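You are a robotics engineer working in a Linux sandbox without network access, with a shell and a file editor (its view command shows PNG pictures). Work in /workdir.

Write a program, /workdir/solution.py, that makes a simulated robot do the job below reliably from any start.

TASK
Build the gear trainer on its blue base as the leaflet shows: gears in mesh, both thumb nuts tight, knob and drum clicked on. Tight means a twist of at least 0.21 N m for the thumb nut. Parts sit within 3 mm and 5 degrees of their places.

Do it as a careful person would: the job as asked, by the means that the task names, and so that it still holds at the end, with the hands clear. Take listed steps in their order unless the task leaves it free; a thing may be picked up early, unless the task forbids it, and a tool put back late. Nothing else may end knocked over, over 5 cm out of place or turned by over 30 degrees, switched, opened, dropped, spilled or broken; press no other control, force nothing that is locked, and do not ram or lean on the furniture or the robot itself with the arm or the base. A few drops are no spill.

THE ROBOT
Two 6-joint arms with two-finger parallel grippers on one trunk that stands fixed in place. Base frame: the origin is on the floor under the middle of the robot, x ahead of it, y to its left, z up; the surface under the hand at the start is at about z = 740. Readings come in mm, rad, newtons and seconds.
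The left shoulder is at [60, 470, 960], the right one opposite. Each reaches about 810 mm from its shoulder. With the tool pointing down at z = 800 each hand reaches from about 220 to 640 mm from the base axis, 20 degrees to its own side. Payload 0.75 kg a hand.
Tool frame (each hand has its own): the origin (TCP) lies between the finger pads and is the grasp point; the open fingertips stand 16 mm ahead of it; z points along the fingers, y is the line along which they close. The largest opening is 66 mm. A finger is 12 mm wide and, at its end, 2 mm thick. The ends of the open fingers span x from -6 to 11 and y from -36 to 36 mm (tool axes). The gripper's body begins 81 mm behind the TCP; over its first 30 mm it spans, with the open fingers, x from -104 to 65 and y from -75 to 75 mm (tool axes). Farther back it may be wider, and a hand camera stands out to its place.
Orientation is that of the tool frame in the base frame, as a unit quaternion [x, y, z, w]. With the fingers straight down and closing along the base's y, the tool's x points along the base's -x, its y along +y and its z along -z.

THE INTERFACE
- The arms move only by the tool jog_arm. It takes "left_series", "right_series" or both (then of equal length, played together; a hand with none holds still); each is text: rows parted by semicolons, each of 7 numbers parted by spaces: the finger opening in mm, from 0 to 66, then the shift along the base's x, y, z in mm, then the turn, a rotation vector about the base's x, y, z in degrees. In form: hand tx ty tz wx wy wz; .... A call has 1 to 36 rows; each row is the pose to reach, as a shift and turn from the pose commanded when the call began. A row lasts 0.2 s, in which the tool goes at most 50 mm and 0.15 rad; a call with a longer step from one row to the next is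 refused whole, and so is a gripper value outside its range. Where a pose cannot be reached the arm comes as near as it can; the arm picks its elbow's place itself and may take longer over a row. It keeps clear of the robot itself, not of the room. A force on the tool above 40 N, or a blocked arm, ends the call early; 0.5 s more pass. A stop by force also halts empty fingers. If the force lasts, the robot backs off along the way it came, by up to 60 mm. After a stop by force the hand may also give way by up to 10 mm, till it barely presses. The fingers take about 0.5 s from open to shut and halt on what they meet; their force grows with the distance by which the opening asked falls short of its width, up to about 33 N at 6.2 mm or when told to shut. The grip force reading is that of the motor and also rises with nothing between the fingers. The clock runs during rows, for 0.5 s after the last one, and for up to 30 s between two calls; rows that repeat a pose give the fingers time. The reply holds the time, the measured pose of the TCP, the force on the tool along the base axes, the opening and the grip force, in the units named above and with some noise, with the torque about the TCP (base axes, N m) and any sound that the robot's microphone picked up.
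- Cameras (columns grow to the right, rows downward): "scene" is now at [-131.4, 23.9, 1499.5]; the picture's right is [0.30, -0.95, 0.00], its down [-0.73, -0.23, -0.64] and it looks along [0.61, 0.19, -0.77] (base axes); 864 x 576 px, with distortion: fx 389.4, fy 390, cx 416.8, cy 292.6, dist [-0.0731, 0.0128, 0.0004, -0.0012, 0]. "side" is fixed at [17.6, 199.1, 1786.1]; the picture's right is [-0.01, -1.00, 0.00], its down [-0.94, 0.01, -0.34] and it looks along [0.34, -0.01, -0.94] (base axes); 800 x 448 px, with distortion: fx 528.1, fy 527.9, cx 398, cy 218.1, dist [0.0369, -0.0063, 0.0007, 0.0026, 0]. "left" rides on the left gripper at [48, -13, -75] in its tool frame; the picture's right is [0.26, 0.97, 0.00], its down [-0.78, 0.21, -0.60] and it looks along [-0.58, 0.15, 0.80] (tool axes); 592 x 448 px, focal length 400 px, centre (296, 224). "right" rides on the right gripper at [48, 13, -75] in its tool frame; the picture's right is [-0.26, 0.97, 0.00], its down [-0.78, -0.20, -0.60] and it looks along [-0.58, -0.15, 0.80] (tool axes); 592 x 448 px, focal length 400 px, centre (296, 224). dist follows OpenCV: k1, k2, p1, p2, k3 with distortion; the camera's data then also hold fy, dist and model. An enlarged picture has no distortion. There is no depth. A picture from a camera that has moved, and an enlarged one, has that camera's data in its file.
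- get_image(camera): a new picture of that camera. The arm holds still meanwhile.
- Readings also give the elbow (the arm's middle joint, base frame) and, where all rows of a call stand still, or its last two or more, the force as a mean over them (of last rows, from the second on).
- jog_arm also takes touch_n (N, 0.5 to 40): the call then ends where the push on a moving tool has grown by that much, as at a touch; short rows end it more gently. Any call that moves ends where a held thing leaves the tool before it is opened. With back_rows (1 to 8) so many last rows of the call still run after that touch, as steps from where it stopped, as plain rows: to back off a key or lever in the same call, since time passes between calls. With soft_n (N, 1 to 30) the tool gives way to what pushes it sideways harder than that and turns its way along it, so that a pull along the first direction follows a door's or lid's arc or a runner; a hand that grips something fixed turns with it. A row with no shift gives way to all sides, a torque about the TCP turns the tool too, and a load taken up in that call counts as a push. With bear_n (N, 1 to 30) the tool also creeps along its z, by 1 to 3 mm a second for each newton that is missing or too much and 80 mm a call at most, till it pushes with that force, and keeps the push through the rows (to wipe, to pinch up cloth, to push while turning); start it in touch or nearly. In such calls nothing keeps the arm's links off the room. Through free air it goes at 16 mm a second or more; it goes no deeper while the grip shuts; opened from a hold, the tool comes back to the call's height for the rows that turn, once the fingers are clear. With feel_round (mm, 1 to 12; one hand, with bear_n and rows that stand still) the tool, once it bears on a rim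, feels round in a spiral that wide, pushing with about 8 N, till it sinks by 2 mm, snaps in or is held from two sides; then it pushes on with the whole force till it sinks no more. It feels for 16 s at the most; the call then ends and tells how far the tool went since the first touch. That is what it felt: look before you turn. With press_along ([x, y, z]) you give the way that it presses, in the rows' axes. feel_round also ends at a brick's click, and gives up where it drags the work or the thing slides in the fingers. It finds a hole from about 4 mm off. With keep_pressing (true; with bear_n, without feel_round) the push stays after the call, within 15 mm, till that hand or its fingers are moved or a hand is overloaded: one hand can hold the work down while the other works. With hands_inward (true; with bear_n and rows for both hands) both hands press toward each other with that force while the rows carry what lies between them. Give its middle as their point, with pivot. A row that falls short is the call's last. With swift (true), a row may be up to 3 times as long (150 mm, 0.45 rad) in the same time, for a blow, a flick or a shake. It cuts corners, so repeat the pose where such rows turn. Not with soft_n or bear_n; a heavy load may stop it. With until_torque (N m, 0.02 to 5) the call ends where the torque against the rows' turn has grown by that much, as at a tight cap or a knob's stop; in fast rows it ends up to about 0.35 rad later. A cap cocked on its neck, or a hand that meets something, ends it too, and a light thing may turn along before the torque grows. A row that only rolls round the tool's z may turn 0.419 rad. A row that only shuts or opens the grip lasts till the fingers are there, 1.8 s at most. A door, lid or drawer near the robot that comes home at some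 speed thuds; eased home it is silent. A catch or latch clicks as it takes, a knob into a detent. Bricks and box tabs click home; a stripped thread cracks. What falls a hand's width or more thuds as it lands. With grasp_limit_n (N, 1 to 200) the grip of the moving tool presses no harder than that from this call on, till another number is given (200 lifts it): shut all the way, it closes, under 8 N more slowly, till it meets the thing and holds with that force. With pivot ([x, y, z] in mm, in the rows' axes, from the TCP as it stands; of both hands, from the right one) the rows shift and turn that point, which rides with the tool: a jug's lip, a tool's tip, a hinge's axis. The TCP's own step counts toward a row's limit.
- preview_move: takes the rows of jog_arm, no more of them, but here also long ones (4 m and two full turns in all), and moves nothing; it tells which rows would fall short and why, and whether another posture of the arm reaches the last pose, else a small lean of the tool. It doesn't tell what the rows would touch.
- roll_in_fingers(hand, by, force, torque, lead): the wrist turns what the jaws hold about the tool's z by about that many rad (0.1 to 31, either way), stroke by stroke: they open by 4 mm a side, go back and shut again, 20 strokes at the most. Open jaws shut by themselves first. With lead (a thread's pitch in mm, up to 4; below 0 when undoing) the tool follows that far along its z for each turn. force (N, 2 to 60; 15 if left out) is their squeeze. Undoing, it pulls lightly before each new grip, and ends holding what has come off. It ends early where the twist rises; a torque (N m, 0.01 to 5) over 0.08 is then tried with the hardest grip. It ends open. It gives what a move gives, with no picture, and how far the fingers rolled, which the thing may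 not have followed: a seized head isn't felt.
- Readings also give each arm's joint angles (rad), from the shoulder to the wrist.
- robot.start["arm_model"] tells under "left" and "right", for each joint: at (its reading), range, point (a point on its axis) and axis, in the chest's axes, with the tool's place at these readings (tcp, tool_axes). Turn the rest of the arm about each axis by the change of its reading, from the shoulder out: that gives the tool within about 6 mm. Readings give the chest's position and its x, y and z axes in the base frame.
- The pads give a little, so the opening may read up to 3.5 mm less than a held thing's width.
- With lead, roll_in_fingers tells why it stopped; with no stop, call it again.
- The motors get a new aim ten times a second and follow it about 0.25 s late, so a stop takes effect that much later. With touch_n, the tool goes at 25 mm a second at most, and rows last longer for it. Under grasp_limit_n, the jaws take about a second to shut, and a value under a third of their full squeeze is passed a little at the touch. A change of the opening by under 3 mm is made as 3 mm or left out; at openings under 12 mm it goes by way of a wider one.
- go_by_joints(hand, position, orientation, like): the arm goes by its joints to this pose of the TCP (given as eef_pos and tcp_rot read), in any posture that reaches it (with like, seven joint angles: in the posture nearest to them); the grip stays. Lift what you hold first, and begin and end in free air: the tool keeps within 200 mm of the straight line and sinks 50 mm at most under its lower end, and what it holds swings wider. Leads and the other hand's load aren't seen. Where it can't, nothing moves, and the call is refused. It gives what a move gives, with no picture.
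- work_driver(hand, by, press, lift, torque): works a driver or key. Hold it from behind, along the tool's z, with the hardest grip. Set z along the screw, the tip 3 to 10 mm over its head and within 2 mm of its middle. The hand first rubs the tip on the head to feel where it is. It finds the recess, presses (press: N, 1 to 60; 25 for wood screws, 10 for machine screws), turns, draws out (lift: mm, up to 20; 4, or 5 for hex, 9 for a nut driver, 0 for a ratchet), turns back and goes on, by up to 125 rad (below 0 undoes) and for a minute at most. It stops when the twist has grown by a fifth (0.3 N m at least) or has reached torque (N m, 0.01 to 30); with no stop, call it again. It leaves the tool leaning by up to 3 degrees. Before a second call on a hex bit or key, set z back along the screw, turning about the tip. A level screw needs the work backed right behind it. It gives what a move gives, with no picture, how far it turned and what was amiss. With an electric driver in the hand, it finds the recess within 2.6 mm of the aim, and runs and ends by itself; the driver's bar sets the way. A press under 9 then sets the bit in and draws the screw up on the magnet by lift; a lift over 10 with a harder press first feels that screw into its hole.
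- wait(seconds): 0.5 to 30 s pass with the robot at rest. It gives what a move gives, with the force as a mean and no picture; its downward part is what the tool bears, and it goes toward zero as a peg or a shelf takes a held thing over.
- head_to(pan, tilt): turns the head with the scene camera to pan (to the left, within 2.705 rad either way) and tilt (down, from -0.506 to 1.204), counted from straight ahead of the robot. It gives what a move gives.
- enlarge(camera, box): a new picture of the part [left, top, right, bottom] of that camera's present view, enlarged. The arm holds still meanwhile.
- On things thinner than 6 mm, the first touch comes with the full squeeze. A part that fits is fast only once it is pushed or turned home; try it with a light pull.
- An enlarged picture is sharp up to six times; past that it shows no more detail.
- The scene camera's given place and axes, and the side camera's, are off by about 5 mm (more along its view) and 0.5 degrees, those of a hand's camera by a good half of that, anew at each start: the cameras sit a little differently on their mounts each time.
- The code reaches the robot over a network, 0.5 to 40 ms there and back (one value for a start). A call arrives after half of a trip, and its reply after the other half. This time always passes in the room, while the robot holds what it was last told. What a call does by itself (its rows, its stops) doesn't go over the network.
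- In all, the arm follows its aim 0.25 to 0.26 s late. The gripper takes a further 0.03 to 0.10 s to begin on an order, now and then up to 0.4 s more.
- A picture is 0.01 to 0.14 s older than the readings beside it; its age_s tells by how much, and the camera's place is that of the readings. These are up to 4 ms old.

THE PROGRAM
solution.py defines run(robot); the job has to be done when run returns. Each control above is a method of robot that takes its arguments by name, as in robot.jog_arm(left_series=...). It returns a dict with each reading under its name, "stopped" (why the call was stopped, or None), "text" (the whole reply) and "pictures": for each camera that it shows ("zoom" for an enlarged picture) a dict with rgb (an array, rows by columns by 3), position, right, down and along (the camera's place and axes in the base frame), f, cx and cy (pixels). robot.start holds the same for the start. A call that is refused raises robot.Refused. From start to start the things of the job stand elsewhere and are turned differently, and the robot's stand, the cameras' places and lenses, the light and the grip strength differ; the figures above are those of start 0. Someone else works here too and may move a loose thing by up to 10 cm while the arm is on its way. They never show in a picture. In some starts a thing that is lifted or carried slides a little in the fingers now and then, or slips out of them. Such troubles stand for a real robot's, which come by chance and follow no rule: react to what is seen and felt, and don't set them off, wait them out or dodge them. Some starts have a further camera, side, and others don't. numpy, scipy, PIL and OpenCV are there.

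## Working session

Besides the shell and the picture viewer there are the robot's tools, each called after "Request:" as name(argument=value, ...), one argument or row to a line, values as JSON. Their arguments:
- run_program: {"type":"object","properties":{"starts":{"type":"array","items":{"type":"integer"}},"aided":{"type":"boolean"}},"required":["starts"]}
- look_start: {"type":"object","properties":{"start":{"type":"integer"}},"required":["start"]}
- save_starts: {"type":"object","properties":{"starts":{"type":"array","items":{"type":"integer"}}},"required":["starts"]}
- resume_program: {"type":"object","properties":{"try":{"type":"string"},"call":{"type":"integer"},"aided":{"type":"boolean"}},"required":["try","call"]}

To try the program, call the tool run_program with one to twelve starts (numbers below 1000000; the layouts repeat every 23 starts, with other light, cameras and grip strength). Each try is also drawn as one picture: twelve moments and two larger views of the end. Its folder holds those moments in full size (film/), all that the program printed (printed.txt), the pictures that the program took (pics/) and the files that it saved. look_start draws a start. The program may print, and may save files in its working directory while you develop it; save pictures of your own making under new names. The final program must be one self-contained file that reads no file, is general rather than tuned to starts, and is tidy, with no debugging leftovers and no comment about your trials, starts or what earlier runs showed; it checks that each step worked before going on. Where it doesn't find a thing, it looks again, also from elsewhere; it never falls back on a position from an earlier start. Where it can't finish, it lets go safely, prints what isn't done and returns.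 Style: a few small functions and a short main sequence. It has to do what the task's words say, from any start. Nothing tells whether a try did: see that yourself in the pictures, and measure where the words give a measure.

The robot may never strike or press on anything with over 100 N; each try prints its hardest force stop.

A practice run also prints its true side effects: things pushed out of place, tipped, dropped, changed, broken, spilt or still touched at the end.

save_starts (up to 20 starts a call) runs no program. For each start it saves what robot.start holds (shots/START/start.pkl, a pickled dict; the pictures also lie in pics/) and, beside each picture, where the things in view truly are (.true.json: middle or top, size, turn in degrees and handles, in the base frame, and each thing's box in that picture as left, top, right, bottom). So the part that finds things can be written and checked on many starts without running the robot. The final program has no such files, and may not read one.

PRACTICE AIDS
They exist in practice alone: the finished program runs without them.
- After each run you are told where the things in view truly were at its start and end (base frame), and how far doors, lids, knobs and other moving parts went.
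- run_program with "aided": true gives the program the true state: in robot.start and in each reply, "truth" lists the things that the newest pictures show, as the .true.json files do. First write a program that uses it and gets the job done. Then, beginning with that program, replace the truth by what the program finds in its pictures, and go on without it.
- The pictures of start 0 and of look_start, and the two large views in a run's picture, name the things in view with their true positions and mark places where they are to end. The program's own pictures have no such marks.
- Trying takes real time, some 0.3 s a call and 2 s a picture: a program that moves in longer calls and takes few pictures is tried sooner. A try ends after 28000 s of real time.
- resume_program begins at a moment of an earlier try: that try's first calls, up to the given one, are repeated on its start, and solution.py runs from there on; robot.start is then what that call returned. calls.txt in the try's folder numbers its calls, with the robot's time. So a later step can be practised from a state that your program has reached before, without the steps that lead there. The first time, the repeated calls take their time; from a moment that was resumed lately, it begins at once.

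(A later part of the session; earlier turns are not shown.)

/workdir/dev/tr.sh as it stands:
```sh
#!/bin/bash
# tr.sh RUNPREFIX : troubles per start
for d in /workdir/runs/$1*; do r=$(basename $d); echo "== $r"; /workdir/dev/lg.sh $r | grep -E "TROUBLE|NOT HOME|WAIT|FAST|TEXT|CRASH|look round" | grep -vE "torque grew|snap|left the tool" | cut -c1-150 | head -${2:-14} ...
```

Request:
run_program(
  starts=[64,87,110,35,36,37,38,39,40,42,43,44],
)

```text
start 64: the program ran to its end; ended at 1687 s after 804 calls; force stops 0; side effects: none; picture: runs/043_start64/film.png
truly, at the start (base frame, mm): brass bush middle [441.0, 46.0, 748.0], turned 123.0 degrees; brass bush middle [474.0, 145.0, 748.0], turned 176.0 degrees; brass bush middle [374.0, 147.0, 748.0], turned 155.0 degrees; brass bush middle [328.0, -132.0, 748.0], turned 52.0 degrees; brass bush middle [446.0, 232.0, 748.0], turned -14.0 degrees; brass bush middle [338.0, -238.0, 748.0], turned -168.0 degrees; red gear shaft middle [620.0, -48.0, 782.0], turned 70.0 degrees; white gear shaft middle [706.0, 97.0, 772.0], turned 140.0 degrees; green gear shaft middle [529.0, 244.0, 782.0], turned -177.0 degrees; bearing bridge middle [424.0, -138.0, 745.0], turned 92.0 degrees; spacer pillar middle [545.0, -351.0, 762.0], turned 3.0 degrees; spacer pillar middle [593.0, -427.0, 762.0], turned -130.0 degrees; thumb nut middle [615.0, -302.0, 747.0], turned 88.0 degrees; thumb nut middle [386.0, -442.0, 747.0], turned -111.0 degrees; hand knob middle [345.0, -334.0, 748.0], turned -135.0 degrees; output drum middle [472.0, -368.0, 748.0], turned 116.0 degrees
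truly, at the end (base frame, mm): brass bush middle [547.0, -188.0, 757.0], turned 88.0 degrees; brass bush middle [547.0, -92.0, 811.0], turned 139.0 degrees; brass bush middle [547.0, -140.0, 811.0], turned 95.0 degrees; brass bush middle [547.0, -140.0, 757.0], turned 46.0 degrees; brass bush middle [547.0, -188.0, 811.0], turned -65.0 degrees; brass bush middle [547.0, -92.0, 757.0], turned 131.0 degrees; red gear shaft middle [547.0, -92.0, 792.0], turned 104.0 degrees; white gear shaft middle [547.0, -140.0, 786.0], turned 171.0 degrees; green gear shaft middle [547.0, -188.0, 792.0], turned -84.0 degrees; bearing bridge middle [547.0, -141.0, 806.0], turned -90.0 degrees; spacer pillar middle [547.0, -36.0, 780.0], turned -95.0 degrees; spacer pillar middle [547.0, -244.0, 780.0], turned -110.0 degrees; thumb nut middle [547.0, -244.0, 818.0], turned 104.0 degrees; thumb nut middle [547.0, -36.0, 818.0], turned 142.0 degrees; hand knob middle [547.0, -92.0, 831.0], turned -50.0 degrees; output drum middle [547.0, -188.0, 831.0], turned 131.0 degrees
Trying again: the green gear slipped out of the fingers

start 87: the program ran to its end; ended at 279 s after 110 calls; force stops 0; side effects: none; picture: runs/043_start87/film.png
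truly, at the start (base frame, mm): brass bush middle [441.0, 46.0, 748.0], turned 123.0 degrees; brass bush middle [474.0, 145.0, 748.0], turned 176.0 degrees; brass bush middle [374.0, 147.0, 748.0], turned 155.0 degrees; brass bush middle [328.0, -132.0, 748.0], turned 52.0 degrees; brass bush middle [445.0, 232.0, 748.0], turned -14.0 degrees; brass bush middle [338.0, -238.0, 748.0], turned -168.0 degrees; red gear shaft middle [620.0, -48.0, 782.0], turned 70.0 degrees; white gear shaft middle [706.0, 98.0, 772.0], turned 140.0 degrees; green gear shaft middle [529.0, 244.0, 782.0], turned -177.0 degrees; bearing bridge middle [424.0, -138.0, 745.0], turned 92.0 degrees; spacer pillar middle [545.0, -351.0, 762.0], turned 3.0 degrees; spacer pillar middle [594.0, -427.0, 762.0], turned -130.0 degrees; thumb nut middle [615.0, -302.0, 747.0], turned 88.0 degrees; thumb nut middle [386.0, -442.0, 747.0], turned -111.0 degrees; hand knob middle [345.0, -334.0, 748.0], turned -135.0 degrees; output drum middle [472.0, -368.0, 748.0], turned 116.0 degrees
truly, at the end (base frame, mm): brass bush middle [547.0, -188.0, 757.0], turned 90.0 degrees; brass bush middle [474.0, 145.0, 748.0], turned 176.0 degrees; brass bush middle [374.0, 147.0, 748.0], turned 155.0 degrees; brass bush middle [547.0, -140.0, 757.0], turned 46.0 degrees; brass bush middle [445.0, 232.0, 748.0], turned -14.0 degrees; brass bush middle [547.0, -92.0, 757.0], turned 128.0 degrees; red gear shaft middle [620.0, -48.0, 782.0], turned 70.0 degrees; white gear shaft middle [706.0, 98.0, 772.0], turned 140.0 degrees; green gear shaft middle [529.0, 244.0, 782.0], turned -177.0 degrees; bearing bridge middle [424.0, -138.0, 745.0], turned 92.0 degrees; spacer pillar middle [545.0, -351.0, 762.0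], turned 3.0 degrees; spacer pillar middle [594.0, -427.0, 762.0], turned -130.0 degrees; thumb nut middle [615.0, -302.0, 747.0], turned 88.0 degrees; thumb nut middle [386.0, -442.0, 747.0], turned -111.0 degrees; hand knob middle [345.0, -334.0, 748.0], turned -135.0 degrees; output drum middle [472.0, -368.0, 748.0], turned 116.0 degrees
Trying again: no hand can bring the white gear to its place
Trying again: no hand can bring the white gear to its place
Trying again: no hand can bring the white gear to its place
Trying again: no hand can bring the white gear to its place
Trying again: no hand can bring the white gear to its place
Trying again: no hand can bring the white gear to its place
Trying again: no hand can bring the white gear to its place
Trying again: no hand can bring the white gear to its place
Trying again: no hand can bring the white gear to its place
Trying again: no hand can bring the white gear to its place
Trying again: no hand can bring the white gear to its place
Not finished, as no hand can bring the white gear to its place. Still to do: white gear, red gear, green gear, pillar, pillar, bridge, bush, bush, bush, thumb nut, thumb nut, knob, drum

start 110: the program ran to its end; ended at 247 s after 117 calls; force stops 0; side effects: none; picture: runs/043_start110/film.png
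truly, at the start (base frame, mm): brass bush middle [441.0, 46.0, 748.0], turned 123.0 degrees; brass bush middle [474.0, 145.0, 748.0], turned 176.0 degrees; brass bush middle [374.0, 147.0, 748.0], turned 155.0 degrees; brass bush middle [328.0, -132.0, 748.0], turned 52.0 degrees; brass bush middle [446.0, 232.0, 748.0], turned -14.0 degrees; brass bush middle [338.0, -238.0, 748.0], turned -168.0 degrees; red gear shaft middle [620.0, -48.0, 782.0], turned 70.0 degrees; white gear shaft middle [706.0, 97.0, 772.0], turned 140.0 degrees; green gear shaft middle [529.0, 244.0, 782.0], turned -177.0 degrees; bearing bridge middle [424.0, -138.0, 745.0], turned 92.0 degrees; spacer pillar middle [545.0, -351.0, 762.0], turned 3.0 degrees; spacer pillar middle [593.0, -427.0, 762.0], turned -130.0 degrees; thumb nut middle [615.0, -302.0, 747.0], turned 88.0 degrees; thumb nut middle [386.0, -442.0, 747.0], turned -111.0 degrees; hand knob middle [345.0, -334.0, 748.0], turned -135.0 degrees; output drum middle [472.0, -368.0, 748.0], turned 116.0 degrees
truly, at the end (base frame, mm): brass bush middle [547.0, -188.0, 757.0], turned 89.0 degrees; brass bush middle [474.0, 145.0, 748.0], turned 176.0 degrees; brass bush middle [374.0, 147.0, 748.0], turned 155.0 degrees; brass bush middle [547.0, -140.0, 757.0], turned 46.0 degrees; brass bush middle [446.0, 232.0, 748.0], turned -14.0 degrees; brass bush middle [547.0, -92.0, 757.0], turned -117.0 degrees; red gear shaft middle [620.0, -48.0, 782.0], turned 70.0 degrees; white gear shaft middle [706.0, 97.0, 772.0], turned 140.0 degrees; green gear shaft middle [529.0, 244.0, 782.0], turned -177.0 degrees; bearing bridge middle [424.0, -138.0, 745.0], turned 92.0 degrees; spacer pillar middle [545.0, -351.0, 762.0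], turned 3.0 degrees; spacer pillar middle [593.0, -427.0, 762.0], turned -130.0 degrees; thumb nut middle [615.0, -302.0, 747.0], turned 88.0 degrees; thumb nut middle [386.0, -442.0, 747.0], turned -111.0 degrees; hand knob middle [345.0, -334.0, 748.0], turned -135.0 degrees; output drum middle [472.0, -368.0, 748.0], turned 116.0 degrees
Trying again: no hand can bring the white gear to its place
Trying again: no hand can bring the white gear to its place
Trying again: no hand can bring the white gear to its place
Trying again: no hand can bring the white gear to its place
Trying again: no hand can bring the white gear to its place
Trying again: no hand can bring the white gear to its place
Trying again: no hand can bring the white gear to its place
Trying again: no hand can bring the white gear to its place
Trying again: no hand can bring the white gear to its place
Trying again: no hand can bring the white gear to its place
Trying again: no hand can bring the white gear to its place
Not finished, as no hand can bring the white gear to its place. Still to do: white gear, red gear, green gear, pillar, pillar, bridge, bush, bush, bush, thumb nut, thumb nut, knob, drum

start 35: the program ran to its end; ended at 1478 s after 682 calls; force stops 0; side effects: none; picture: runs/043_start35/film.png
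truly, at the start (base frame, mm): brass bush middle [344.0, 391.0, 748.0], turned 41.0 degrees; brass bush middle [566.0, 411.0, 748.0], turned -19.0 degrees; brass bush middle [281.0, 272.0, 748.0], turned 140.0 degrees; brass bush middle [629.0, 140.0, 748.0], turned -73.0 degrees; brass bush middle [297.0, 130.0, 748.0], turned 152.0 degrees; brass bush middle [293.0, 65.0, 748.0], turned 4.0 degrees; red gear shaft middle [351.0, 247.0, 782.0], turned 78.0 degrees; white gear shaft middle [437.0, 320.0, 772.0], turned -59.0 degrees; green gear shaft middle [483.0, 178.0, 782.0], turned 43.0 degrees; bearing bridge middle [383.0, -88.0, 745.0], turned 102.0 degrees; spacer pillar middle [295.0, -163.0, 762.0], turned 127.0 degrees; spacer pillar middle [520.0, -130.0, 762.0], turned -104.0 degrees; thumb nut middle [602.0, -242.0, 747.0], turned -35.0 degrees; thumb nut middle [612.0, 48.0, 747.0], turned -159.0 degrees; hand knob middle [636.0, -55.0, 748.0], turned -60.0 degrees; output drum middle [468.0, -203.0, 748.0], turned 153.0 degrees
truly, at the end (base frame, mm): brass bush middle [497.0, 10.0, 811.0], turned 151.0 degrees; brass bush middle [497.0, 10.0, 757.0], turned -50.0 degrees; brass bush middle [497.0, 58.0, 811.0], turned -145.0 degrees; brass bush middle [497.0, -38.0, 811.0], turned -93.0 degrees; brass bush middle [497.0, -38.0, 758.0], turned 102.0 degrees; brass bush middle [497.0, 58.0, 757.0], turned 74.0 degrees; red gear shaft middle [497.0, 58.0, 792.0], turned 46.0 degrees; white gear shaft middle [497.0, 10.0, 786.0], turned 46.0 degrees; green gear shaft middle [497.0, -38.0, 793.0], turned -47.0 degrees; bearing bridge middle [497.0, 10.0, 806.0], turned 90.0 degrees; spacer pillar middle [497.0, 114.0, 780.0], turned 108.0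 degrees; spacer pillar middle [497.0, -94.0, 780.0], turned -119.0 degrees; thumb nut middle [497.0, -94.0, 818.0], turned -8.0 degrees; thumb nut middle [497.0, 114.0, 818.0], turned 161.0 degrees; hand knob middle [497.0, 58.0, 831.0], turned -59.0 degrees; output drum middle [497.0, -38.0, 831.0], turned 131.0 degrees

start 36: the program ran to its end; ended at 1614 s after 776 calls; force stops 1, the hardest at 40 N; side effects: none; picture: runs/043_start36/film.png
truly, at the start (base frame, mm): brass bush middle [544.0, 179.0, 748.0], turned -20.0 degrees; brass bush middle [673.0, 108.0, 748.0], turned 7.0 degrees; brass bush middle [292.0, -24.0, 748.0], turned 37.0 degrees; brass bush middle [381.0, 91.0, 748.0], turned 147.0 degrees; brass bush middle [381.0, -6.0, 748.0], turned 135.0 degrees; brass bush middle [283.0, 167.0, 748.0], turned 13.0 degrees; red gear shaft middle [605.0, 33.0, 782.0], turned -9.0 degrees; white gear shaft middle [641.0, 194.0, 772.0], turned -135.0 degrees; green gear shaft middle [704.0, 343.0, 782.0], turned 135.0 degrees; bearing bridge middle [370.0, 266.0, 745.0], turned -84.0 degrees; spacer pillar middle [542.0, -298.0, 762.0], turned -146.0 degrees; spacer pillar middle [552.0, -147.0, 762.0], turned -83.0 degrees; thumb nut middle [645.0, -230.0, 747.0], turned -103.0 degrees; thumb nut middle [356.0, -75.0, 747.0], turned -154.0 degrees; hand knob middle [591.0, -43.0, 748.0], turned 69.0 degrees; output drum middle [453.0, -194.0, 748.0], turned 84.0 degrees
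truly, at the end (base frame, mm): brass bush middle [497.0, 10.0, 811.0], turned -34.0 degrees; brass bush middle [497.0, -38.0, 811.0], turned -24.0 degrees; brass bush middle [497.0, 10.0, 757.0], turned 60.0 degrees; brass bush middle [497.0, 58.0, 757.0], turned 176.0 degrees; brass bush middle [497.0, -38.0, 757.0], turned 91.0 degrees; brass bush middle [497.0, 58.0, 811.0], turned -41.0 degrees; red gear shaft middle [497.0, 58.0, 792.0], turned -63.0 degrees; white gear shaft middle [498.0, 10.0, 786.0], turned -158.0 degrees; green gear shaft middle [497.0, -38.0, 792.0], turned 111.0 degrees; bearing bridge middle [497.0, 10.0, 806.0], turned 90.0 degrees; spacer pillar middle [497.0, 114.0, 780.0], turned -82.0 degrees; spacer pillar middle [497.0, -94.0, 780.0], turned -76.0 degrees; thumb nut middle [497.0, 114.0, 818.0], turned -99.0 degrees; thumb nut middle [497.0, -94.0, 818.0], turned -6.0 degrees; hand knob middle [497.0, 58.0, 831.0], turned 124.0 degrees; output drum middle [497.0, -38.0, 831.0], turned 61.0 degrees
Trying again: the thumb nut isn't in its place

start 37: the program ran to its end; ended at 1619 s after 787 calls; force stops 0; side effects: none; picture: runs/043_start37/film.png
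truly, at the start (base frame, mm): brass bush middle [712.0, 338.0, 748.0], turned 27.0 degrees; brass bush middle [373.0, 393.0, 748.0], turned 145.0 degrees; brass bush middle [339.0, 207.0, 748.0], turned -84.0 degrees; brass bush middle [330.0, 91.0, 748.0], turned 147.0 degrees; brass bush middle [555.0, 175.0, 748.0], turned 113.0 degrees; brass bush middle [573.0, 56.0, 748.0], turned -173.0 degrees; red gear shaft middle [423.0, 201.0, 782.0], turned 73.0 degrees; white gear shaft middle [373.0, 308.0, 776.0], turned -52.0 degrees; green gear shaft middle [644.0, 64.0, 782.0], turned 167.0 degrees; bearing bridge middle [332.0, -83.0, 745.0], turned -85.0 degrees; spacer pillar middle [457.0, -155.0, 762.0], turned 126.0 degrees; spacer pillar middle [274.0, -32.0, 762.0], turned -174.0 degrees; thumb nut middle [589.0, -57.0, 747.0], turned 16.0 degrees; thumb nut middle [524.0, -343.0, 747.0], turned 100.0 degrees; hand knob middle [513.0, -198.0, 748.0], turned 173.0 degrees; output drum middle [512.0, -287.0, 748.0], turned 76.0 degrees
truly, at the end (base frame, mm): brass bush middle [497.0, -39.0, 811.0], turned -11.0 degrees; brass bush middle [497.0, -38.0, 757.0], turned -46.0 degrees; brass bush middle [497.0, 10.0, 811.0], turned 129.0 degrees; brass bush middle [497.0, 58.0, 757.0], turned -173.0 degrees; brass bush middle [497.0, 10.0, 757.0], turned 89.0 degrees; brass bush middle [497.0, 58.0, 811.0], turned -171.0 degrees; red gear shaft middle [497.0, 58.0, 792.0], turned 62.0 degrees; white gear shaft middle [498.0, 10.0, 786.0], turned 145.0 degrees; green gear shaft middle [497.0, -39.0, 792.0], turned 146.0 degrees; bearing bridge middle [497.0, 10.0, 806.0], turned 90.0 degrees; spacer pillar middle [497.0, -94.0, 780.0], turned 126.0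 degrees; spacer pillar middle [497.0, 114.0, 780.0], turned -144.0 degrees; thumb nut middle [497.0, 114.0, 818.0], turned 170.0 degrees; thumb nut middle [497.0, -94.0, 818.0], turned 134.0 degrees; hand knob middle [497.0, 58.0, 831.0], turned 120.0 degrees; output drum middle [497.0, -39.0, 831.0], turned 136.0 degrees

start 38: the program ran to its end; ended at 727 s after 369 calls; force stops 0; side effects: none; picture: runs/043_start38/film.png
truly, at the start (base frame, mm): brass bush middle [256.0, 123.0, 748.0], turned 92.0 degrees; brass bush middle [213.0, 257.0, 748.0], turned -148.0 degrees; brass bush middle [252.0, 50.0, 748.0], turned -103.0 degrees; brass bush middle [273.0, 310.0, 748.0], turned -51.0 degrees; brass bush middle [208.0, -34.0, 748.0], turned -53.0 degrees; brass bush middle [556.0, 172.0, 748.0], turned -128.0 degrees; red gear shaft middle [530.0, 59.0, 782.0], turned 148.0 degrees; white gear shaft middle [406.0, 93.0, 776.0], turned -8.0 degrees; green gear shaft middle [494.0, -59.0, 770.0], turned -127.0 degrees; bearing bridge middle [316.0, -4.0, 745.0], turned -90.0 degrees; spacer pillar middle [240.0, -291.0, 762.0], turned 102.0 degrees; spacer pillar middle [571.0, -371.0, 762.0], turned 48.0 degrees; thumb nut middle [563.0, -143.0, 747.0], turned -11.0 degrees; thumb nut middle [234.0, -243.0, 747.0], turned -168.0 degrees; hand knob middle [536.0, -271.0, 748.0], turned -70.0 degrees; output drum middle [350.0, -344.0, 748.0], turned -42.0 degrees
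truly, at the end (base frame, mm): brass bush middle [397.0, -138.0, 757.0], turned -9.0 degrees; brass bush middle [174.0, 174.0, 748.0], turned -143.0 degrees; brass bush middle [397.0, -90.0, 757.0], turned -111.0 degrees; brass bush middle [397.0, -91.0, 811.0], turned 75.0 degrees; brass bush middle [397.0, -42.0, 757.0], turned -124.0 degrees; brass bush middle [397.0, -42.0, 811.0], turned -153.0 degrees; red gear shaft middle [397.0, -42.0, 793.0], turned 139.0 degrees; white gear shaft middle [397.0, -91.0, 786.0], turned -84.0 degrees; green gear shaft middle [397.0, -139.0, 792.0], turned 175.0 degrees; bearing bridge middle [397.0, -91.0, 806.0], turned -90.0 degrees; spacer pillar middle [397.0, -194.0, 780.0], turned 103.0 degrees; spacer pillar middle [397.0, 14.0, 780.0], turned 94.0 degrees; thumb nut middle [563.0, -143.0, 747.0], turned -11.0 degrees; thumb nut middle [234.0, -243.0, 747.0], turned -168.0 degrees; hand knob middle [536.0, -271.0, 748.0], turned -70.0 degrees; output drum middle [350.0, -344.0, 748.0], turned -42.0 degrees
Trying again: the bush isn't where it was
Trying again: no hand can bring the bush to its place
Trying again: no hand can bring the bush to its place
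Trying again: no hand can bring the bush to its place
Trying again: no hand can bring the bush to its place
Trying again: no hand can bring the bush to its place
Trying again: no hand can bring the bush to its place
Trying again: no hand can bring the bush to its place
Trying again: no hand can bring the bush to its place
Trying again: no hand can bring the bush to its place
Trying again: no hand can bring the bush to its place
Not finished, as no hand can bring the bush to its place. Still to do: bush, thumb nut, thumb nut, knob, drum

start 39: the program ran to its end; ended at 1338 s after 634 calls; force stops 0; side effects: none; picture: runs/043_start39/film.png
truly, at the start (base frame, mm): brass bush middle [388.0, -14.0, 748.0], turned -49.0 degrees; brass bush middle [371.0, 186.0, 748.0], turned -105.0 degrees; brass bush middle [351.0, -76.0, 748.0], turned -18.0 degrees; brass bush middle [473.0, 195.0, 748.0], turned 133.0 degrees; brass bush middle [654.0, -206.0, 748.0], turned 42.0 degrees; brass bush middle [385.0, -152.0, 748.0], turned 19.0 degrees; red gear shaft middle [295.0, 195.0, 782.0], turned 16.0 degrees; white gear shaft middle [579.0, -6.0, 772.0], turned -42.0 degrees; green gear shaft middle [386.0, 96.0, 782.0], turned 68.0 degrees; bearing bridge middle [396.0, -315.0, 745.0], turned -62.0 degrees; spacer pillar middle [555.0, -228.0, 762.0], turned 156.0 degrees; spacer pillar middle [291.0, -361.0, 762.0], turned -35.0 degrees; thumb nut middle [640.0, -265.0, 747.0], turned -147.0 degrees; thumb nut middle [660.0, -508.0, 747.0], turned 1.0 degrees; hand knob middle [391.0, -579.0, 748.0], turned -34.0 degrees; output drum middle [592.0, -432.0, 748.0], turned -6.0 degrees
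truly, at the end (base frame, mm): brass bush middle [497.0, -238.0, 757.0], turned -83.0 degrees; brass bush middle [497.0, -142.0, 811.0], turned -151.0 degrees; brass bush middle [497.0, -190.0, 757.0], turned -37.0 degrees; brass bush middle [497.0, -238.0, 811.0], turned 66.0 degrees; brass bush middle [497.0, -190.0, 811.0], turned 51.0 degrees; brass bush middle [497.0, -142.0, 757.0], turned 19.0 degrees; red gear shaft middle [497.0, -142.0, 792.0], turned -105.0 degrees; white gear shaft middle [497.0, -190.0, 786.0], turned 28.0 degrees; green gear shaft middle [497.0, -238.0, 792.0], turned 110.0 degrees; bearing bridge middle [497.0, -190.0, 806.0], turned -90.0 degrees; spacer pillar middle [497.0, -294.0, 780.0], turned 152.0 degrees; spacer pillar middle [497.0, -86.0, 780.0], turned 60.0 degrees; thumb nut middle [497.0, -294.0, 818.0], turned -142.0 degrees; thumb nut middle [497.0, -86.0, 818.0], turned 45.0 degrees; hand knob middle [497.0, -142.0, 831.0], turned 21.0 degrees; output drum middle [497.0, -238.0, 831.0], turned 18.0 degrees

start 40: the program ran to its end; ended at 1482 s after 690 calls; force stops 0; side effects: none; picture: runs/043_start40/film.png
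truly, at the start (base frame, mm): brass bush middle [294.0, 184.0, 748.0], turned 53.0 degrees; brass bush middle [430.0, 285.0, 748.0], turned -169.0 degrees; brass bush middle [327.0, 316.0, 748.0], turned -138.0 degrees; brass bush middle [496.0, 187.0, 748.0], turned 137.0 degrees; brass bush middle [628.0, 195.0, 748.0], turned -147.0 degrees; brass bush middle [309.0, 60.0, 748.0], turned 34.0 degrees; red gear shaft middle [609.0, 44.0, 782.0], turned 53.0 degrees; white gear shaft middle [435.0, 395.0, 776.0], turned 146.0 degrees; green gear shaft middle [635.0, 351.0, 782.0], turned 85.0 degrees; bearing bridge middle [392.0, 89.0, 745.0], turned 83.0 degrees; spacer pillar middle [322.0, -234.0, 762.0], turned 63.0 degrees; spacer pillar middle [602.0, -318.0, 762.0], turned -24.0 degrees; thumb nut middle [431.0, -222.0, 747.0], turned -48.0 degrees; thumb nut middle [626.0, -39.0, 747.0], turned 81.0 degrees; hand knob middle [577.0, -161.0, 748.0], turned 99.0 degrees; output drum middle [354.0, -106.0, 748.0], turned -5.0 degrees
truly, at the end (base frame, mm): brass bush middle [497.0, 58.0, 811.0], turned -9.0 degrees; brass bush middle [497.0, -38.0, 757.0], turned 30.0 degrees; brass bush middle [497.0, -38.0, 811.0], turned 51.0 degrees; brass bush middle [497.0, 10.0, 757.0], turned 147.0 degrees; brass bush middle [497.0, 10.0, 811.0], turned -168.0 degrees; brass bush middle [497.0, 58.0, 757.0], turned 93.0 degrees; red gear shaft middle [497.0, 58.0, 792.0], turned 19.0 degrees; white gear shaft middle [497.0, 10.0, 786.0], turned 61.0 degrees; green gear shaft middle [497.0, -39.0, 792.0], turned -90.0 degrees; bearing bridge middle [497.0, 10.0, 806.0], turned -90.0 degrees; spacer pillar middle [497.0, 114.0, 780.0], turned 105.0 degrees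; spacer pillar middle [497.0, -95.0, 780.0], turned 0.0 degrees; thumb nut middle [497.0, 114.0, 818.0], turned -119.0 degrees; thumb nut middle [497.0, -94.0, 818.0], turned 158.0 degrees; hand knob middle [497.0, 58.0, 831.0], turned 92.0 degrees; output drum middle [497.0, -39.0, 831.0], turned -51.0 degrees
Trying again: the green gear isn't where it was

start 42: the program ran to its end; ended at 1347 s after 649 calls; force stops 0; side effects: none; picture: runs/043_start42/film.png
truly, at the start (base frame, mm): brass bush middle [693.0, 276.0, 748.0], turned 89.0 degrees; brass bush middle [378.0, 275.0, 748.0], turned 59.0 degrees; brass bush middle [345.0, 210.0, 748.0], turned 51.0 degrees; brass bush middle [301.0, 288.0, 748.0], turned 164.0 degrees; brass bush middle [346.0, 87.0, 748.0], turned 71.0 degrees; brass bush middle [326.0, 425.0, 748.0], turned 82.0 degrees; red gear shaft middle [358.0, 341.0, 782.0], turned -14.0 degrees; white gear shaft middle [466.0, 245.0, 776.0], turned -20.0 degrees; green gear shaft middle [603.0, 195.0, 782.0], turned -32.0 degrees; bearing bridge middle [336.0, -82.0, 745.0], turned -44.0 degrees; spacer pillar middle [580.0, -155.0, 762.0], turned 50.0 degrees; spacer pillar middle [567.0, -20.0, 762.0], turned 96.0 degrees; thumb nut middle [297.0, -222.0, 747.0], turned -97.0 degrees; thumb nut middle [477.0, -212.0, 747.0], turned 102.0 degrees; hand knob middle [388.0, -249.0, 748.0], turned 114.0 degrees; output drum middle [558.0, 30.0, 748.0], turned 83.0 degrees
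truly, at the end (base frame, mm): brass bush middle [447.0, 12.0, 811.0], turned 30.0 degrees; brass bush middle [447.0, 12.0, 757.0], turned -6.0 degrees; brass bush middle [447.0, 108.0, 757.0], turned 51.0 degrees; brass bush middle [447.0, 60.0, 811.0], turned 74.0 degrees; brass bush middle [447.0, 60.0, 757.0], turned 77.0 degrees; brass bush middle [447.0, 108.0, 811.0], turned 67.0 degrees; red gear shaft middle [447.0, 108.0, 792.0], turned -37.0 degrees; white gear shaft middle [447.0, 60.0, 786.0], turned -32.0 degrees; green gear shaft middle [447.0, 12.0, 792.0], turned -52.0 degrees; bearing bridge middle [447.0, 60.0, 806.0], turned -90.0 degrees; spacer pillar middle [447.0, -44.0, 780.0], turned 64.0 degrees; spacer pillar middle [448.0, 164.0, 780.0], turned 27.0 degrees; thumb nut middle [447.0, 164.0, 818.0], turned -46.0 degrees; thumb nut middle [447.0, -44.0, 818.0], turned 121.0 degrees; hand knob middle [447.0, 108.0, 831.0], turned -67.0 degrees; output drum middle [447.0, 12.0, 831.0], turned 80.0 degrees

start 43: the program ran to its end; ended at 1542 s after 728 calls; force stops 0; side effects: none; picture: runs/043_start43/film.png
truly, at the start (base frame, mm): brass bush middle [555.0, 124.0, 748.0], turned -25.0 degrees; brass bush middle [437.0, 29.0, 748.0], turned -93.0 degrees; brass bush middle [412.0, 219.0, 748.0], turned -117.0 degrees; brass bush middle [313.0, 187.0, 748.0], turned 51.0 degrees; brass bush middle [417.0, -62.0, 748.0], turned -15.0 degrees; brass bush middle [561.0, -15.0, 748.0], turned -83.0 degrees; red gear shaft middle [401.0, 282.0, 782.0], turned 98.0 degrees; white gear shaft middle [574.0, 196.0, 772.0], turned -176.0 degrees; green gear shaft middle [352.0, 375.0, 782.0], turned 71.0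 degrees; bearing bridge middle [352.0, -52.0, 745.0], turned -92.0 degrees; spacer pillar middle [535.0, -126.0, 762.0], turned -147.0 degrees; spacer pillar middle [449.0, -243.0, 762.0], turned -160.0 degrees; thumb nut middle [540.0, -182.0, 747.0], turned -131.0 degrees; thumb nut middle [415.0, -155.0, 747.0], turned -133.0 degrees; hand knob middle [405.0, -391.0, 748.0], turned 123.0 degrees; output drum middle [506.0, -302.0, 748.0], turned 33.0 degrees
truly, at the end (base frame, mm): brass bush middle [497.0, -38.0, 811.0], turned -5.0 degrees; brass bush middle [497.0, 10.0, 757.0], turned -122.0 degrees; brass bush middle [497.0, 58.0, 757.0], turned -162.0 degrees; brass bush middle [498.0, 10.0, 811.0], turned -164.0 degrees; brass bush middle [497.0, -38.0, 757.0], turned -50.0 degrees; brass bush middle [497.0, 58.0, 811.0], turned -79.0 degrees; red gear shaft middle [497.0, 58.0, 792.0], turned 38.0 degrees; white gear shaft middle [498.0, 10.0, 786.0], turned -165.0 degrees; green gear shaft middle [497.0, -38.0, 792.0], turned -153.0 degrees; bearing bridge middle [497.0, 10.0, 806.0], turned -90.0 degrees; spacer pillar middle [497.0, -94.0, 780.0], turned -122.0 degrees; spacer pillar middle [497.0, 114.0, 780.0], turned -101.0 degrees; thumb nut middle [497.0, -94.0, 818.0], turned -131.0 degrees; thumb nut middle [497.0, 114.0, 818.0], turned 7.0 degrees; hand knob middle [497.0, 58.0, 831.0], turned -43.0 degrees; output drum middle [497.0, -38.0, 831.0], turned 82.0 degrees

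start 44: the program ran to its end; ended at 1832 s after 840 calls; force stops 0; side effects: none; picture: runs/043_start44/film.png
truly, at the start (base frame, mm): brass bush middle [606.0, 172.0, 748.0], turned 155.0 degrees; brass bush middle [415.0, 301.0, 748.0], turned -92.0 degrees; brass bush middle [642.0, 52.0, 748.0], turned -139.0 degrees; brass bush middle [658.0, 247.0, 748.0], turned 7.0 degrees; brass bush middle [341.0, 229.0, 748.0], turned 140.0 degrees; brass bush middle [578.0, -23.0, 748.0], turned -160.0 degrees; red gear shaft middle [415.0, 236.0, 782.0], turned -45.0 degrees; white gear shaft middle [416.0, 79.0, 772.0], turned -92.0 degrees; green gear shaft middle [703.0, 324.0, 782.0], turned -130.0 degrees; bearing bridge middle [346.0, 47.0, 745.0], turned -79.0 degrees; spacer pillar middle [696.0, -290.0, 762.0], turned -117.0 degrees; spacer pillar middle [533.0, -244.0, 762.0], turned -172.0 degrees; thumb nut middle [349.0, -263.0, 747.0], turned -154.0 degrees; thumb nut middle [418.0, -229.0, 747.0], turned -135.0 degrees; hand knob middle [618.0, -128.0, 748.0], turned -127.0 degrees; output drum middle [621.0, -308.0, 748.0], turned 39.0 degrees
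truly, at the end (base frame, mm): brass bush middle [497.0, -38.0, 811.0], turned -39.0 degrees; brass bush middle [497.0, 10.0, 757.0], turned 102.0 degrees; brass bush middle [498.0, 10.0, 811.0], turned 36.0 degrees; brass bush middle [497.0, -38.0, 757.0], turned -25.0 degrees; brass bush middle [497.0, 58.0, 757.0], turned 84.0 degrees; brass bush middle [497.0, 58.0, 811.0], turned -4.0 degrees; red gear shaft middle [497.0, 58.0, 792.0], turned -88.0 degrees; white gear shaft middle [498.0, 10.0, 786.0], turned 37.0 degrees; green gear shaft middle [497.0, -38.0, 792.0], turned -167.0 degrees; bearing bridge middle [497.0, 10.0, 806.0], turned -90.0 degrees; spacer pillar middle [497.0, -94.0, 780.0], turned -123.0 degrees; spacer pillar middle [497.0, 114.0, 780.0], turned -110.0 degrees; thumb nut middle [497.0, 114.0, 818.0], turned -178.0 degrees; thumb nut middle [497.0, -94.0, 818.0], turned -89.0 degrees; hand knob middle [497.0, 58.0, 831.0], turned -120.0 degrees; output drum middle [497.0, -38.0, 831.0], turned 68.0 degrees
Trying again: the bush slipped out of the fingers
Trying again: the bush has moved
Trying again: the thumb nut slipped out of the fingers
```

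```bash
cd /workdir; cat src/f_plan.py; bash dev/tr.sh 043 6 | cut -c1-220 | head -80
```

```text
# ---------------------------------------------------------------- planning

def surface(corners, gap):
    """Points all over a four-sided patch."""
    a, b, c, d = np.asarray(corners, float)
    u, v = (np.linspace(0, 1, int(length / gap) + 2) for length in (max(norm(b - a), norm(c - d)), norm(d - a)))
    u, v = (grid.reshape(-1, 1) for grid in np.meshgrid(u, v))
    return (a * (1 - u) + b * u) * (1 - v) + (d * (1 - u) + c * u) * v


@cache
def hand_points(gap):
    """Points on the fingertips, and points on the rest of the hand."""
    tips, rest = [], []
    for tip, knuckle, root in finger_sections(gap):
        middle = (tip + knuckle) / 2
        lengths = ((tips, tip, middle, 4), (rest, middle, knuckle, 10), (rest, knuckle, root, 12))
        for points, one, other, pitch in lengths:
            points += [surface([one[k - 1], one[k], other[k], other[k - 1]], pitch) for k in range(4)]
    for low, high in (((-38, -75, -125), (38, 75, -81)), ((31, -30, -92), (65, 30, -58)),
                      ((-104, -25, -150), (-38, 25, -90)), ((-35, -35, -230), (35, 35, -125))):
        grid = np.stack(np.meshgrid(*map(np.linspace, low, high, np.subtract(high, low) // 16 + 2)), -1).reshape(-1, 3)
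        rest.append(grid[((grid == low) | (grid == high)).any(1)])
    return [np.unique(np.concatenate(points).round(1), axis=0).astype(np.float32) for points in (tips, rest)]


class Relief:
    """The heights of all that stands on the bench, widened a little and widened much."""
    CORNER, SIZE = np.array([50, -850]), np.array([950, 1700])

    def __init__(self, things):
        heights = np.full(self.SIZE, TABLE, np.float32)
        heights[:140] = 835                 # the robot's own deck
        for thing in things:
            cells = self.cells(apply(thing.frame, thing.shape.corners))
            patch = tuple(slice(low, high + 1) for low, high in zip(cells.min(0), cells.max(0)))
            points = np.dstack([*np.mgrid[patch] + self.CORNER[:, None, None], heights[patch]])
            heights[patch] = np.maximum(heights[patch], top_at([thing], points))
        self.maps = [cv2.dilate(heights, disc(width)) for width in (7, 17)]

    def cells(self, points):
        return np.clip((points[..., :2] - self.CORNER + 0.5).astype(np.int32), 0, self.SIZE - 1)

    def over(self, frames, points, wide=True, level=False):
        """For each frame, by how much the points that ride with it (or the table under them) are above everything."""
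        result = []
        for batch in np.array_split(np.float32(frames), len(frames) // 1000 + 1):
            placed = np.float32(points) @ batch[:, :3, :3].swapaxes(1, 2) + batch[:, None, :3, 3]
            cells = self.cells(placed)
            result.append(((TABLE if level else placed[..., 2]) - self.maps[wide][cells[..., 0], cells[..., 1]]).min(1))
        return np.concatenate(result)

    def room(self, tools, gap):
        tips, rest = hand_points(round(gap))
        return np.minimum(self.over(tools, tips, False), self.over(tools, rest) - 3)


def strain(arm, tools, leeway=0.0):
    """How awkward each pose is for the arm, or infinity where it can't work in it."""
    joints = arm.joints_for(tools)
    _, q2, q3, q4, q5, q6 = joints.T
    bend, lean = q3 - KINK, np.arccos(np.clip(-tools[:, 2, 2], -1, 1))
    able = ((joints > LOWEST - leeway) & (joints < HIGHEST + leeway)).all(1)
    stretch = 30 * ramp(bend, 0.45, 0.2) + 2 * ramp(bend, 0.9, 0.4) ** 2 + 14 * ramp(q2, 1.1, 1.205) ** 2
    wrist = 0.3 * q4 ** 2 + 0.1 * q6 ** 2 + 3 * ramp(q5, 0.6, 0.2) + 2 * ramp(abs(q6), 2.4, 2.85)
    attitude = (lean / 0.6) ** 2 + 2 * ramp(-tools[:, 2, 0], 0.25, 0.8)
    return np.where(able, stretch + wrist + attitude, np.inf)


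def rate(arm, tools, relief, gap):
    """The cost of working at each pose with the fingers that far open."""
    cost = np.full(len(tools), np.inf)
    able = (abs(tools[:, 2, 1]) < 0.85) & (tools[:, 2, 2] < -0.36)
    if not able.any():
        return cost
    cost[able] = strain(arm, tools[able]) + (tools[able, 2, 1] / 0.22) ** 2
    for miss in arm.misses:
        cost += 6 * (norm((tools - miss)[:, :3, 3], axis=1) < 15) * (tools[:, :3, 0] @ miss[:3, 0] > 0.8)
    able = np.isfinite(cost)
    cost[able] += np.where(relief.room(tools[able], gap) > 0.3, 0, np.inf)
    return cost


@dataclass(eq=False)
class Grip:
    tool: np.ndarray        # in the part's frame
    width: float
    cost: float
    final: bool             # whether the part can be fitted in this grip


@cache
def grips(shape):
    """The ways to pinch a part, but for turns about its axis."""
    result, length = [], shape.corners[:, 2].max()
    for y, z, full_reach, width in shape.holds:
        foot = shape in GEARS and z < 16
        pitches = (range(-50, 51, 10) if shape is BRIDGE else range(110, 251, 10) if foot
                   else range(-100, 101, 5) if shape in GEARS else range(-180, 180, 5))
        for pitch, roll in product(pitches, (0, -7, 7) if shape is BRIDGE else [0]):
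            sin, cos = np.sin(rad(pitch)), np.cos(rad(pitch))
            reach = full_reach if cos > 0 else min(full_reach, length - z - 1.5)
            aside, deeper = 3.5 * np.clip(2.3 * sin * cos, -1, 1), 4 * sin ** 4
            lower = reach - (5 - abs(aside)) * abs(sin) - deeper * abs(cos) - 0.2 * abs(roll)
            tool = (shift(0, y, z - lower * np.clip(2.5 * cos, -1, 1)) @ spin(Z, 90) @ spin(X, roll) @ spin(Y, pitch)
                    @ DOWN @ shift(*aside * X + deeper * Z - TIP))
            result.append(Grip(tool, width, (y / 20) ** 2 + abs(roll) / 3 + 6 * foot, abs(y) < 50 and not foot))
    end_to_end = [] if shape is BRIDGE or shape in GEARS else [(-5, length / 2, length)]
    return result + [Grip(shift(0, 0, z) @ spin(X, side) @ shift(*-radius * Z - TIP), width, 10, False)
                     for (radius, z, width), side in product(shape.rims + end_to_end, (90, -90))]


def alike(shape, frame, fine=True):
    """The frames that differ from a part's by a turn that doesn't matter to the fingers."""
    turns = (0, 180) if shape is BRIDGE else range(0, 360, 5 if fine else 30)
    if shape is not BRIDGE and abs(frame[2, 2]) < 0.98:
        frame = frame @ spin(Z, np.degrees(np.arctan2(-frame[2, 0], frame[2, 1])))
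        turns = np.add.outer((0, 180), range(-70, 71, 10) if fine else [0]).ravel()
    return np.array([frame @ spin(Z, degrees) for degrees in turns])


def rate_grips(choices, shape, frames, relief, slack):
    """The cost of each choice of arm and grip for each frame of a part, and its tool pose for the first frame."""
    turned = [alike(shape, frame, len(frames) == 1) for frame in frames]
    starts, first, turned = np.cumsum([0, *map(len, turned[:-1])]), turned[0], np.concatenate(turned)
    costs = np.array([rate(arm, turned @ grip.tool, relief, min(grip.width + slack, WIDE)) + grip.cost / 2
                      for arm, grip in choices])
    tools = [first[cost[:len(first)].argmin()] @ grip.tool for cost, (_, grip) in zip(costs, choices)]
    return np.minimum.reduceat(costs, starts, axis=1).T, tools


def table_places(bench, shape, tilts, relief):
    """Frames in which a part can be put down on the table, and how risky each is."""
    places = apply(bench.base.frame, list(product(range(-195, 140, 45), range(-405, 370, 45), [0]))) * (1, 1, 0)
    ways = [lying(shape, tilt, heading, TABLE * Z).frame for tilt in tilts
            for heading in (range(0, 180, 30) if shape is BRIDGE else range(0, 360, 45) if tilt % 180 else [0])]
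    frames = np.array([shift(*place) @ way for way in ways for place in places])
    frames = frames[[bench.on_worktop(apply(frame, shape.corners), 35).all() for frame in frames]]
    frames = frames[relief.over(frames, shape.points * 1.2 - 0.2 * shape.heart, level=True) >= 0]
    upright, overhanging = frames[:, 2, 2] > 0.99, frames[:, 2, 2] < -0.34
    return frames, 3.0 * ~upright + 8 * (upright | overhanging) * (shape in GEARS)


def resting_places(bench, shape, relief):
    """Frames in which a part can wait for a new grip, and how risky each is. A gear can also stand in the rack."""
    frames, risks = table_places(bench, shape, shape.steady_tilts, relief)
    if shape in GEARS:
        holes = np.array([bench.rack.frame @ shift(x, y, 6) for x, y in RACK_HOLES])
        holes = holes[relief.over(holes, shape.points[shape.points[:, 2] > 17]) > 0]
        frames, risks = np.r_[frames, holes], np.r_[risks, np.zeros(len(holes))]
    return frames, risks


def pick_costs(arms, thing, things):
    """For each choice of arm and grip: the cost of picking a thing up, the tool's pose and the fingers' slack."""
    choices = list(product(arms, grips(thing.shape)))
    relief = Relief([other for other in things if other is not thing or thing.shape not in GEARS])
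    (wide, wide_tools), (narrow, narrow_tools) = (rate_grips(choices, thing.shape, [thing.frame], relief, slack)
                                                  for slack in (18, 9))
    return np.minimum(wide, narrow + 3)[0], [(one, 18) if roomy else (other, 9) for one, other, roomy
                                             in zip(wide_tools, narrow_tools, (wide <= narrow + 3)[0])]


@dataclass
class Leg:
    """One pick, and where the part then goes."""
    thing: Thing
    arm: Arm
    grip: Grip
    tool: np.ndarray
    slack: float
    target: np.ndarray
    cost: float
    last: bool


def plan(bench, thing, goal, later=None):
    """The first leg of the cheapest way to bring a part to its goal, with up to three changes of grip.

    If later lists what will be built before the part's turn, it's only brought to where it can wait.
    """
    shape = thing.shape
    choices = list(product(bench.arms, grips(shape)))
    picks, approaches = pick_costs(bench.arms, thing, bench.things)
    relief = Relief(bench.besides(thing) + (later or []))
    fits = 1.5 * rate_grips(choices, shape, [goal], relief, 6)[0] + [0 if grip.final else np.inf for _, grip in choices]
    onward, targets = fits + (0 if later is None else np.inf), goal[None]
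    if np.isfinite(picks.min()) and (picks + onward).min() > 14:
        frames, risks = resting_places(bench, shape, relief)
        stops = rate_grips(choices, shape, frames, relief, 22)[0]
        after = (stops + fits).min(1) + risks + 10
        for _ in range(2):
            after = np.minimum(after, (stops + (stops + after[:, None]).min(0)).min(1) + risks + 10)
        onward, targets = np.r_[onward, stops + after[:, None]], np.r_[targets, frames]
    total = picks + onward
    target, choice = np.unravel_index(total.argmin(), total.shape)
    return Leg(thing, *choices[choice], *approaches[choice], targets[target], total.min(), target == 0)


def pick_cost(bench, thing, things):
    return pick_costs(bench.arms, thing, things)[0].min()


def in_the_way(bench, thing):
    """A loose neighbour that keeps the hands from a thing, or None."""
    near = sorted(bench.loose(), key=lambda other: norm(other.heart - thing.heart))[1:]
    for count in range(min(len(near), 4) + 1):
        if np.isfinite(pick_cost(bench, thing, [other for other in bench.things if other not in near[:count]])):
            return near[count - 1] if count else None


def shut_in_by(bench, part):
    """The loose things of other kinds that the hands could hardly get at once a part is fitted."""
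    for thing in bench.loose():
        if thing.shape is not part.shape and norm(thing.heart - part.heart) < 320:
            after = pick_cost(bench, thing, [thing, part, *bench.fixed()])
            if after > 9 and after > pick_cost(bench, thing, [thing, *bench.fixed()]) + 3:
                yield thing


def is_shut_in(bench, thing):
    """Whether only fitted parts keep the hands from a loose thing."""
    return np.isinf(pick_cost(bench, thing, [thing, *bench.fixed()])) and np.isfinite(
        pick_cost(bench, thing, [thing, *(other for other in bench.things if other.shape not in PARTS)]))


== 043_start110
c114 t209 TROUBLE no hand can bring the white gear to its place
c114 t209 TROUBLE no hand can bring the white gear to its place
c114 t209 TROUBLE no hand can bring the white gear to its place
c114 t209 TROUBLE no hand can bring the white gear to its place
c114 t209 TROUBLE no hand can bring the white gear to its place
c114 t209 TROUBLE no hand can bring the white gear to its place
== 043_start35
c240 t457 WAIT knob [636.9 -47.1 748.6] right 20.60 [392.3 107.3 740 ]
c263 t508 WAIT thumb nut [613.2 55.6 746.6] left 18.09 [302.5 -72.8 740 ]
c498 t1046 TEXT left hand out of reach: row 1 (row 1: the arm can't take that pose from this posture; short by 0.0 mm and 0.052 rad)
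c500 t1048 FAST True [0 0 0 0 0 0 45] counted 0.04 seen [0.1 -0.1 1.1]
c615 t1357 FAST True [0 0 0 0 0 0 43.1] counted 0.03 seen [-0.1 0.3 1.5]
== 043_start36
c143 t274 WAIT knob [589.6 -46.3 748.6] right 15.61 [389.8 51.4 740 ]
c397 t752 TEXT stopped in row 1 (left hand): the force on the tool passed its limit at 40 N
c399 t754 TROUBLE the thumb nut isn't in its place
c573 t1152 FAST True [0 0 0 0 14.9 0 0 0 18.9 30 29.9 39 ] counted 0.00 seen [-0.1 0.1 1.8]
c699 t1476 FAST True [0 0 0 0 0 0 38.9] counted 0.01 seen [0 0.4 1.4]
== 043_start37
c190 t368 WAIT thumb nut [597.3 -66.1 746.6] right 15.71 [399.7 -133.9 740 ]
c294 t561 WAIT bush [581.3 47.2 750.9] left 15.67 [399.6 -88.9 740 ]
c560 t1118 FAST True [0 0 0 0 0 0 19 33 29.9 35 ] counted 0.07 seen [0.2 -0.1 -0.7]
c689 t1438 FAST True [0 0 0 0 0 0 31.9 36.1] counted 0.08 seen [0.3 -0.3 -0.6]
== 043_start38
c41 t81 look round ['bush'] 0 0
c350 t658 TROUBLE the bush isn't where it was
c363 t685 look round ['bush'] 0 0
c366 t693 TROUBLE no hand can bring the bush to its place
c366 t693 TROUBLE no hand can bring the bush to its place
c366 t693 TROUBLE no hand can bring the bush to its place
== 043_start39
c487 t980 FAST True [0 0 0 0 0 0 0 13.9 36.1] counted 0.05 seen [-0.2 -0.3 1.3]
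c571 t1229 FAST True [0 0 0 0 0 0 50.1] counted 0.00 seen [0 -0.1 1.1]
== 043_start40
c164 t320 TROUBLE the green gear isn't where it was
c296 t566 WAIT thumb nut [629.6 -32.8 746.7] right 23.76 [620.8 -343.6 740 ]
c511 t1056 FAST True [0 0 0 0 0 0 36.7] counted 0.03 seen [-0.1 0.3 1 ]
c615 t1344 FAST True [0 0 0 0 0 0 36.1] counted 0.03 seen [-0.2 -0.1 0.9]
== 043_start42
c466 t928 FAST True [0 0 0 0 0 0 27.1 23 16 33.1 43.1] counted 0.00 seen [-0.1 -0.1 1.4]
c580 t1226 FAST True [0 0 0 0 0 0 22.9 32 32 ] counted 0.00 seen [0.1 0.3 -1 ]
== 043_start43
c107 t217 WAIT bush [568.8 -19.1 750.9] right 22.09 [309 51.4 740 ]
c525 t1081 FAST True [0 0 0 0 0 0 42.1] counted 0.08 seen [0.1 0.2 1.2]
c650 t1396 FAST True [0 0 0 0 0 0 34.8 40.1] counted 0.05 seen [0.3 -0.3 -0.3]
== 043_start44
c44 t99 TROUBLE the bush slipped out of the fingers
c176 t356 WAIT bush [580.1 -22.8 750.9] right 19.26 [575.1 -395.1 740 ]
c303 t613 WAIT bush [644.4 52.2 750.9] left 21.87 [303.6 54 740 ]
c452 t939 TROUBLE the bush has moved
c490 t1026 TROUBLE the thumb nut slipped out of the fingers
c612 t1338 FAST True [0 0 0 0 0 0 36.9] counted 0.08 seen [0 0.2 1.1]
== 043_start64
c185 t372 TROUBLE the green gear slipped out of the fingers
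c637 t1312 FAST True [0 0 0 0 0 0 0 0 0 0 0 0 0 0 0 0 0 0 0 0 0 35.4 26.2 30.2] counted 0.00 seen [-0.1 0.1 0.8]
c737 t1583 FAST True [0 0 0 0 0 0 40.6] counted 0.06 seen [0.1 -0.1 0.8]
== 043_start87
c107 t241 TROUBLE no hand can bring the white gear to its place
c107 t241 TROUBLE no hand can bring the white gear to its place
c107 t241 TROUBLE no hand can bring the white gear to its place
c107 t241 TROUBLE no hand can bring the white gear to its place
c107 t241 TROUBLE no hand can bring the white gear to its place
c107 t241 TROUBLE no hand can bring the white gear to its place
```

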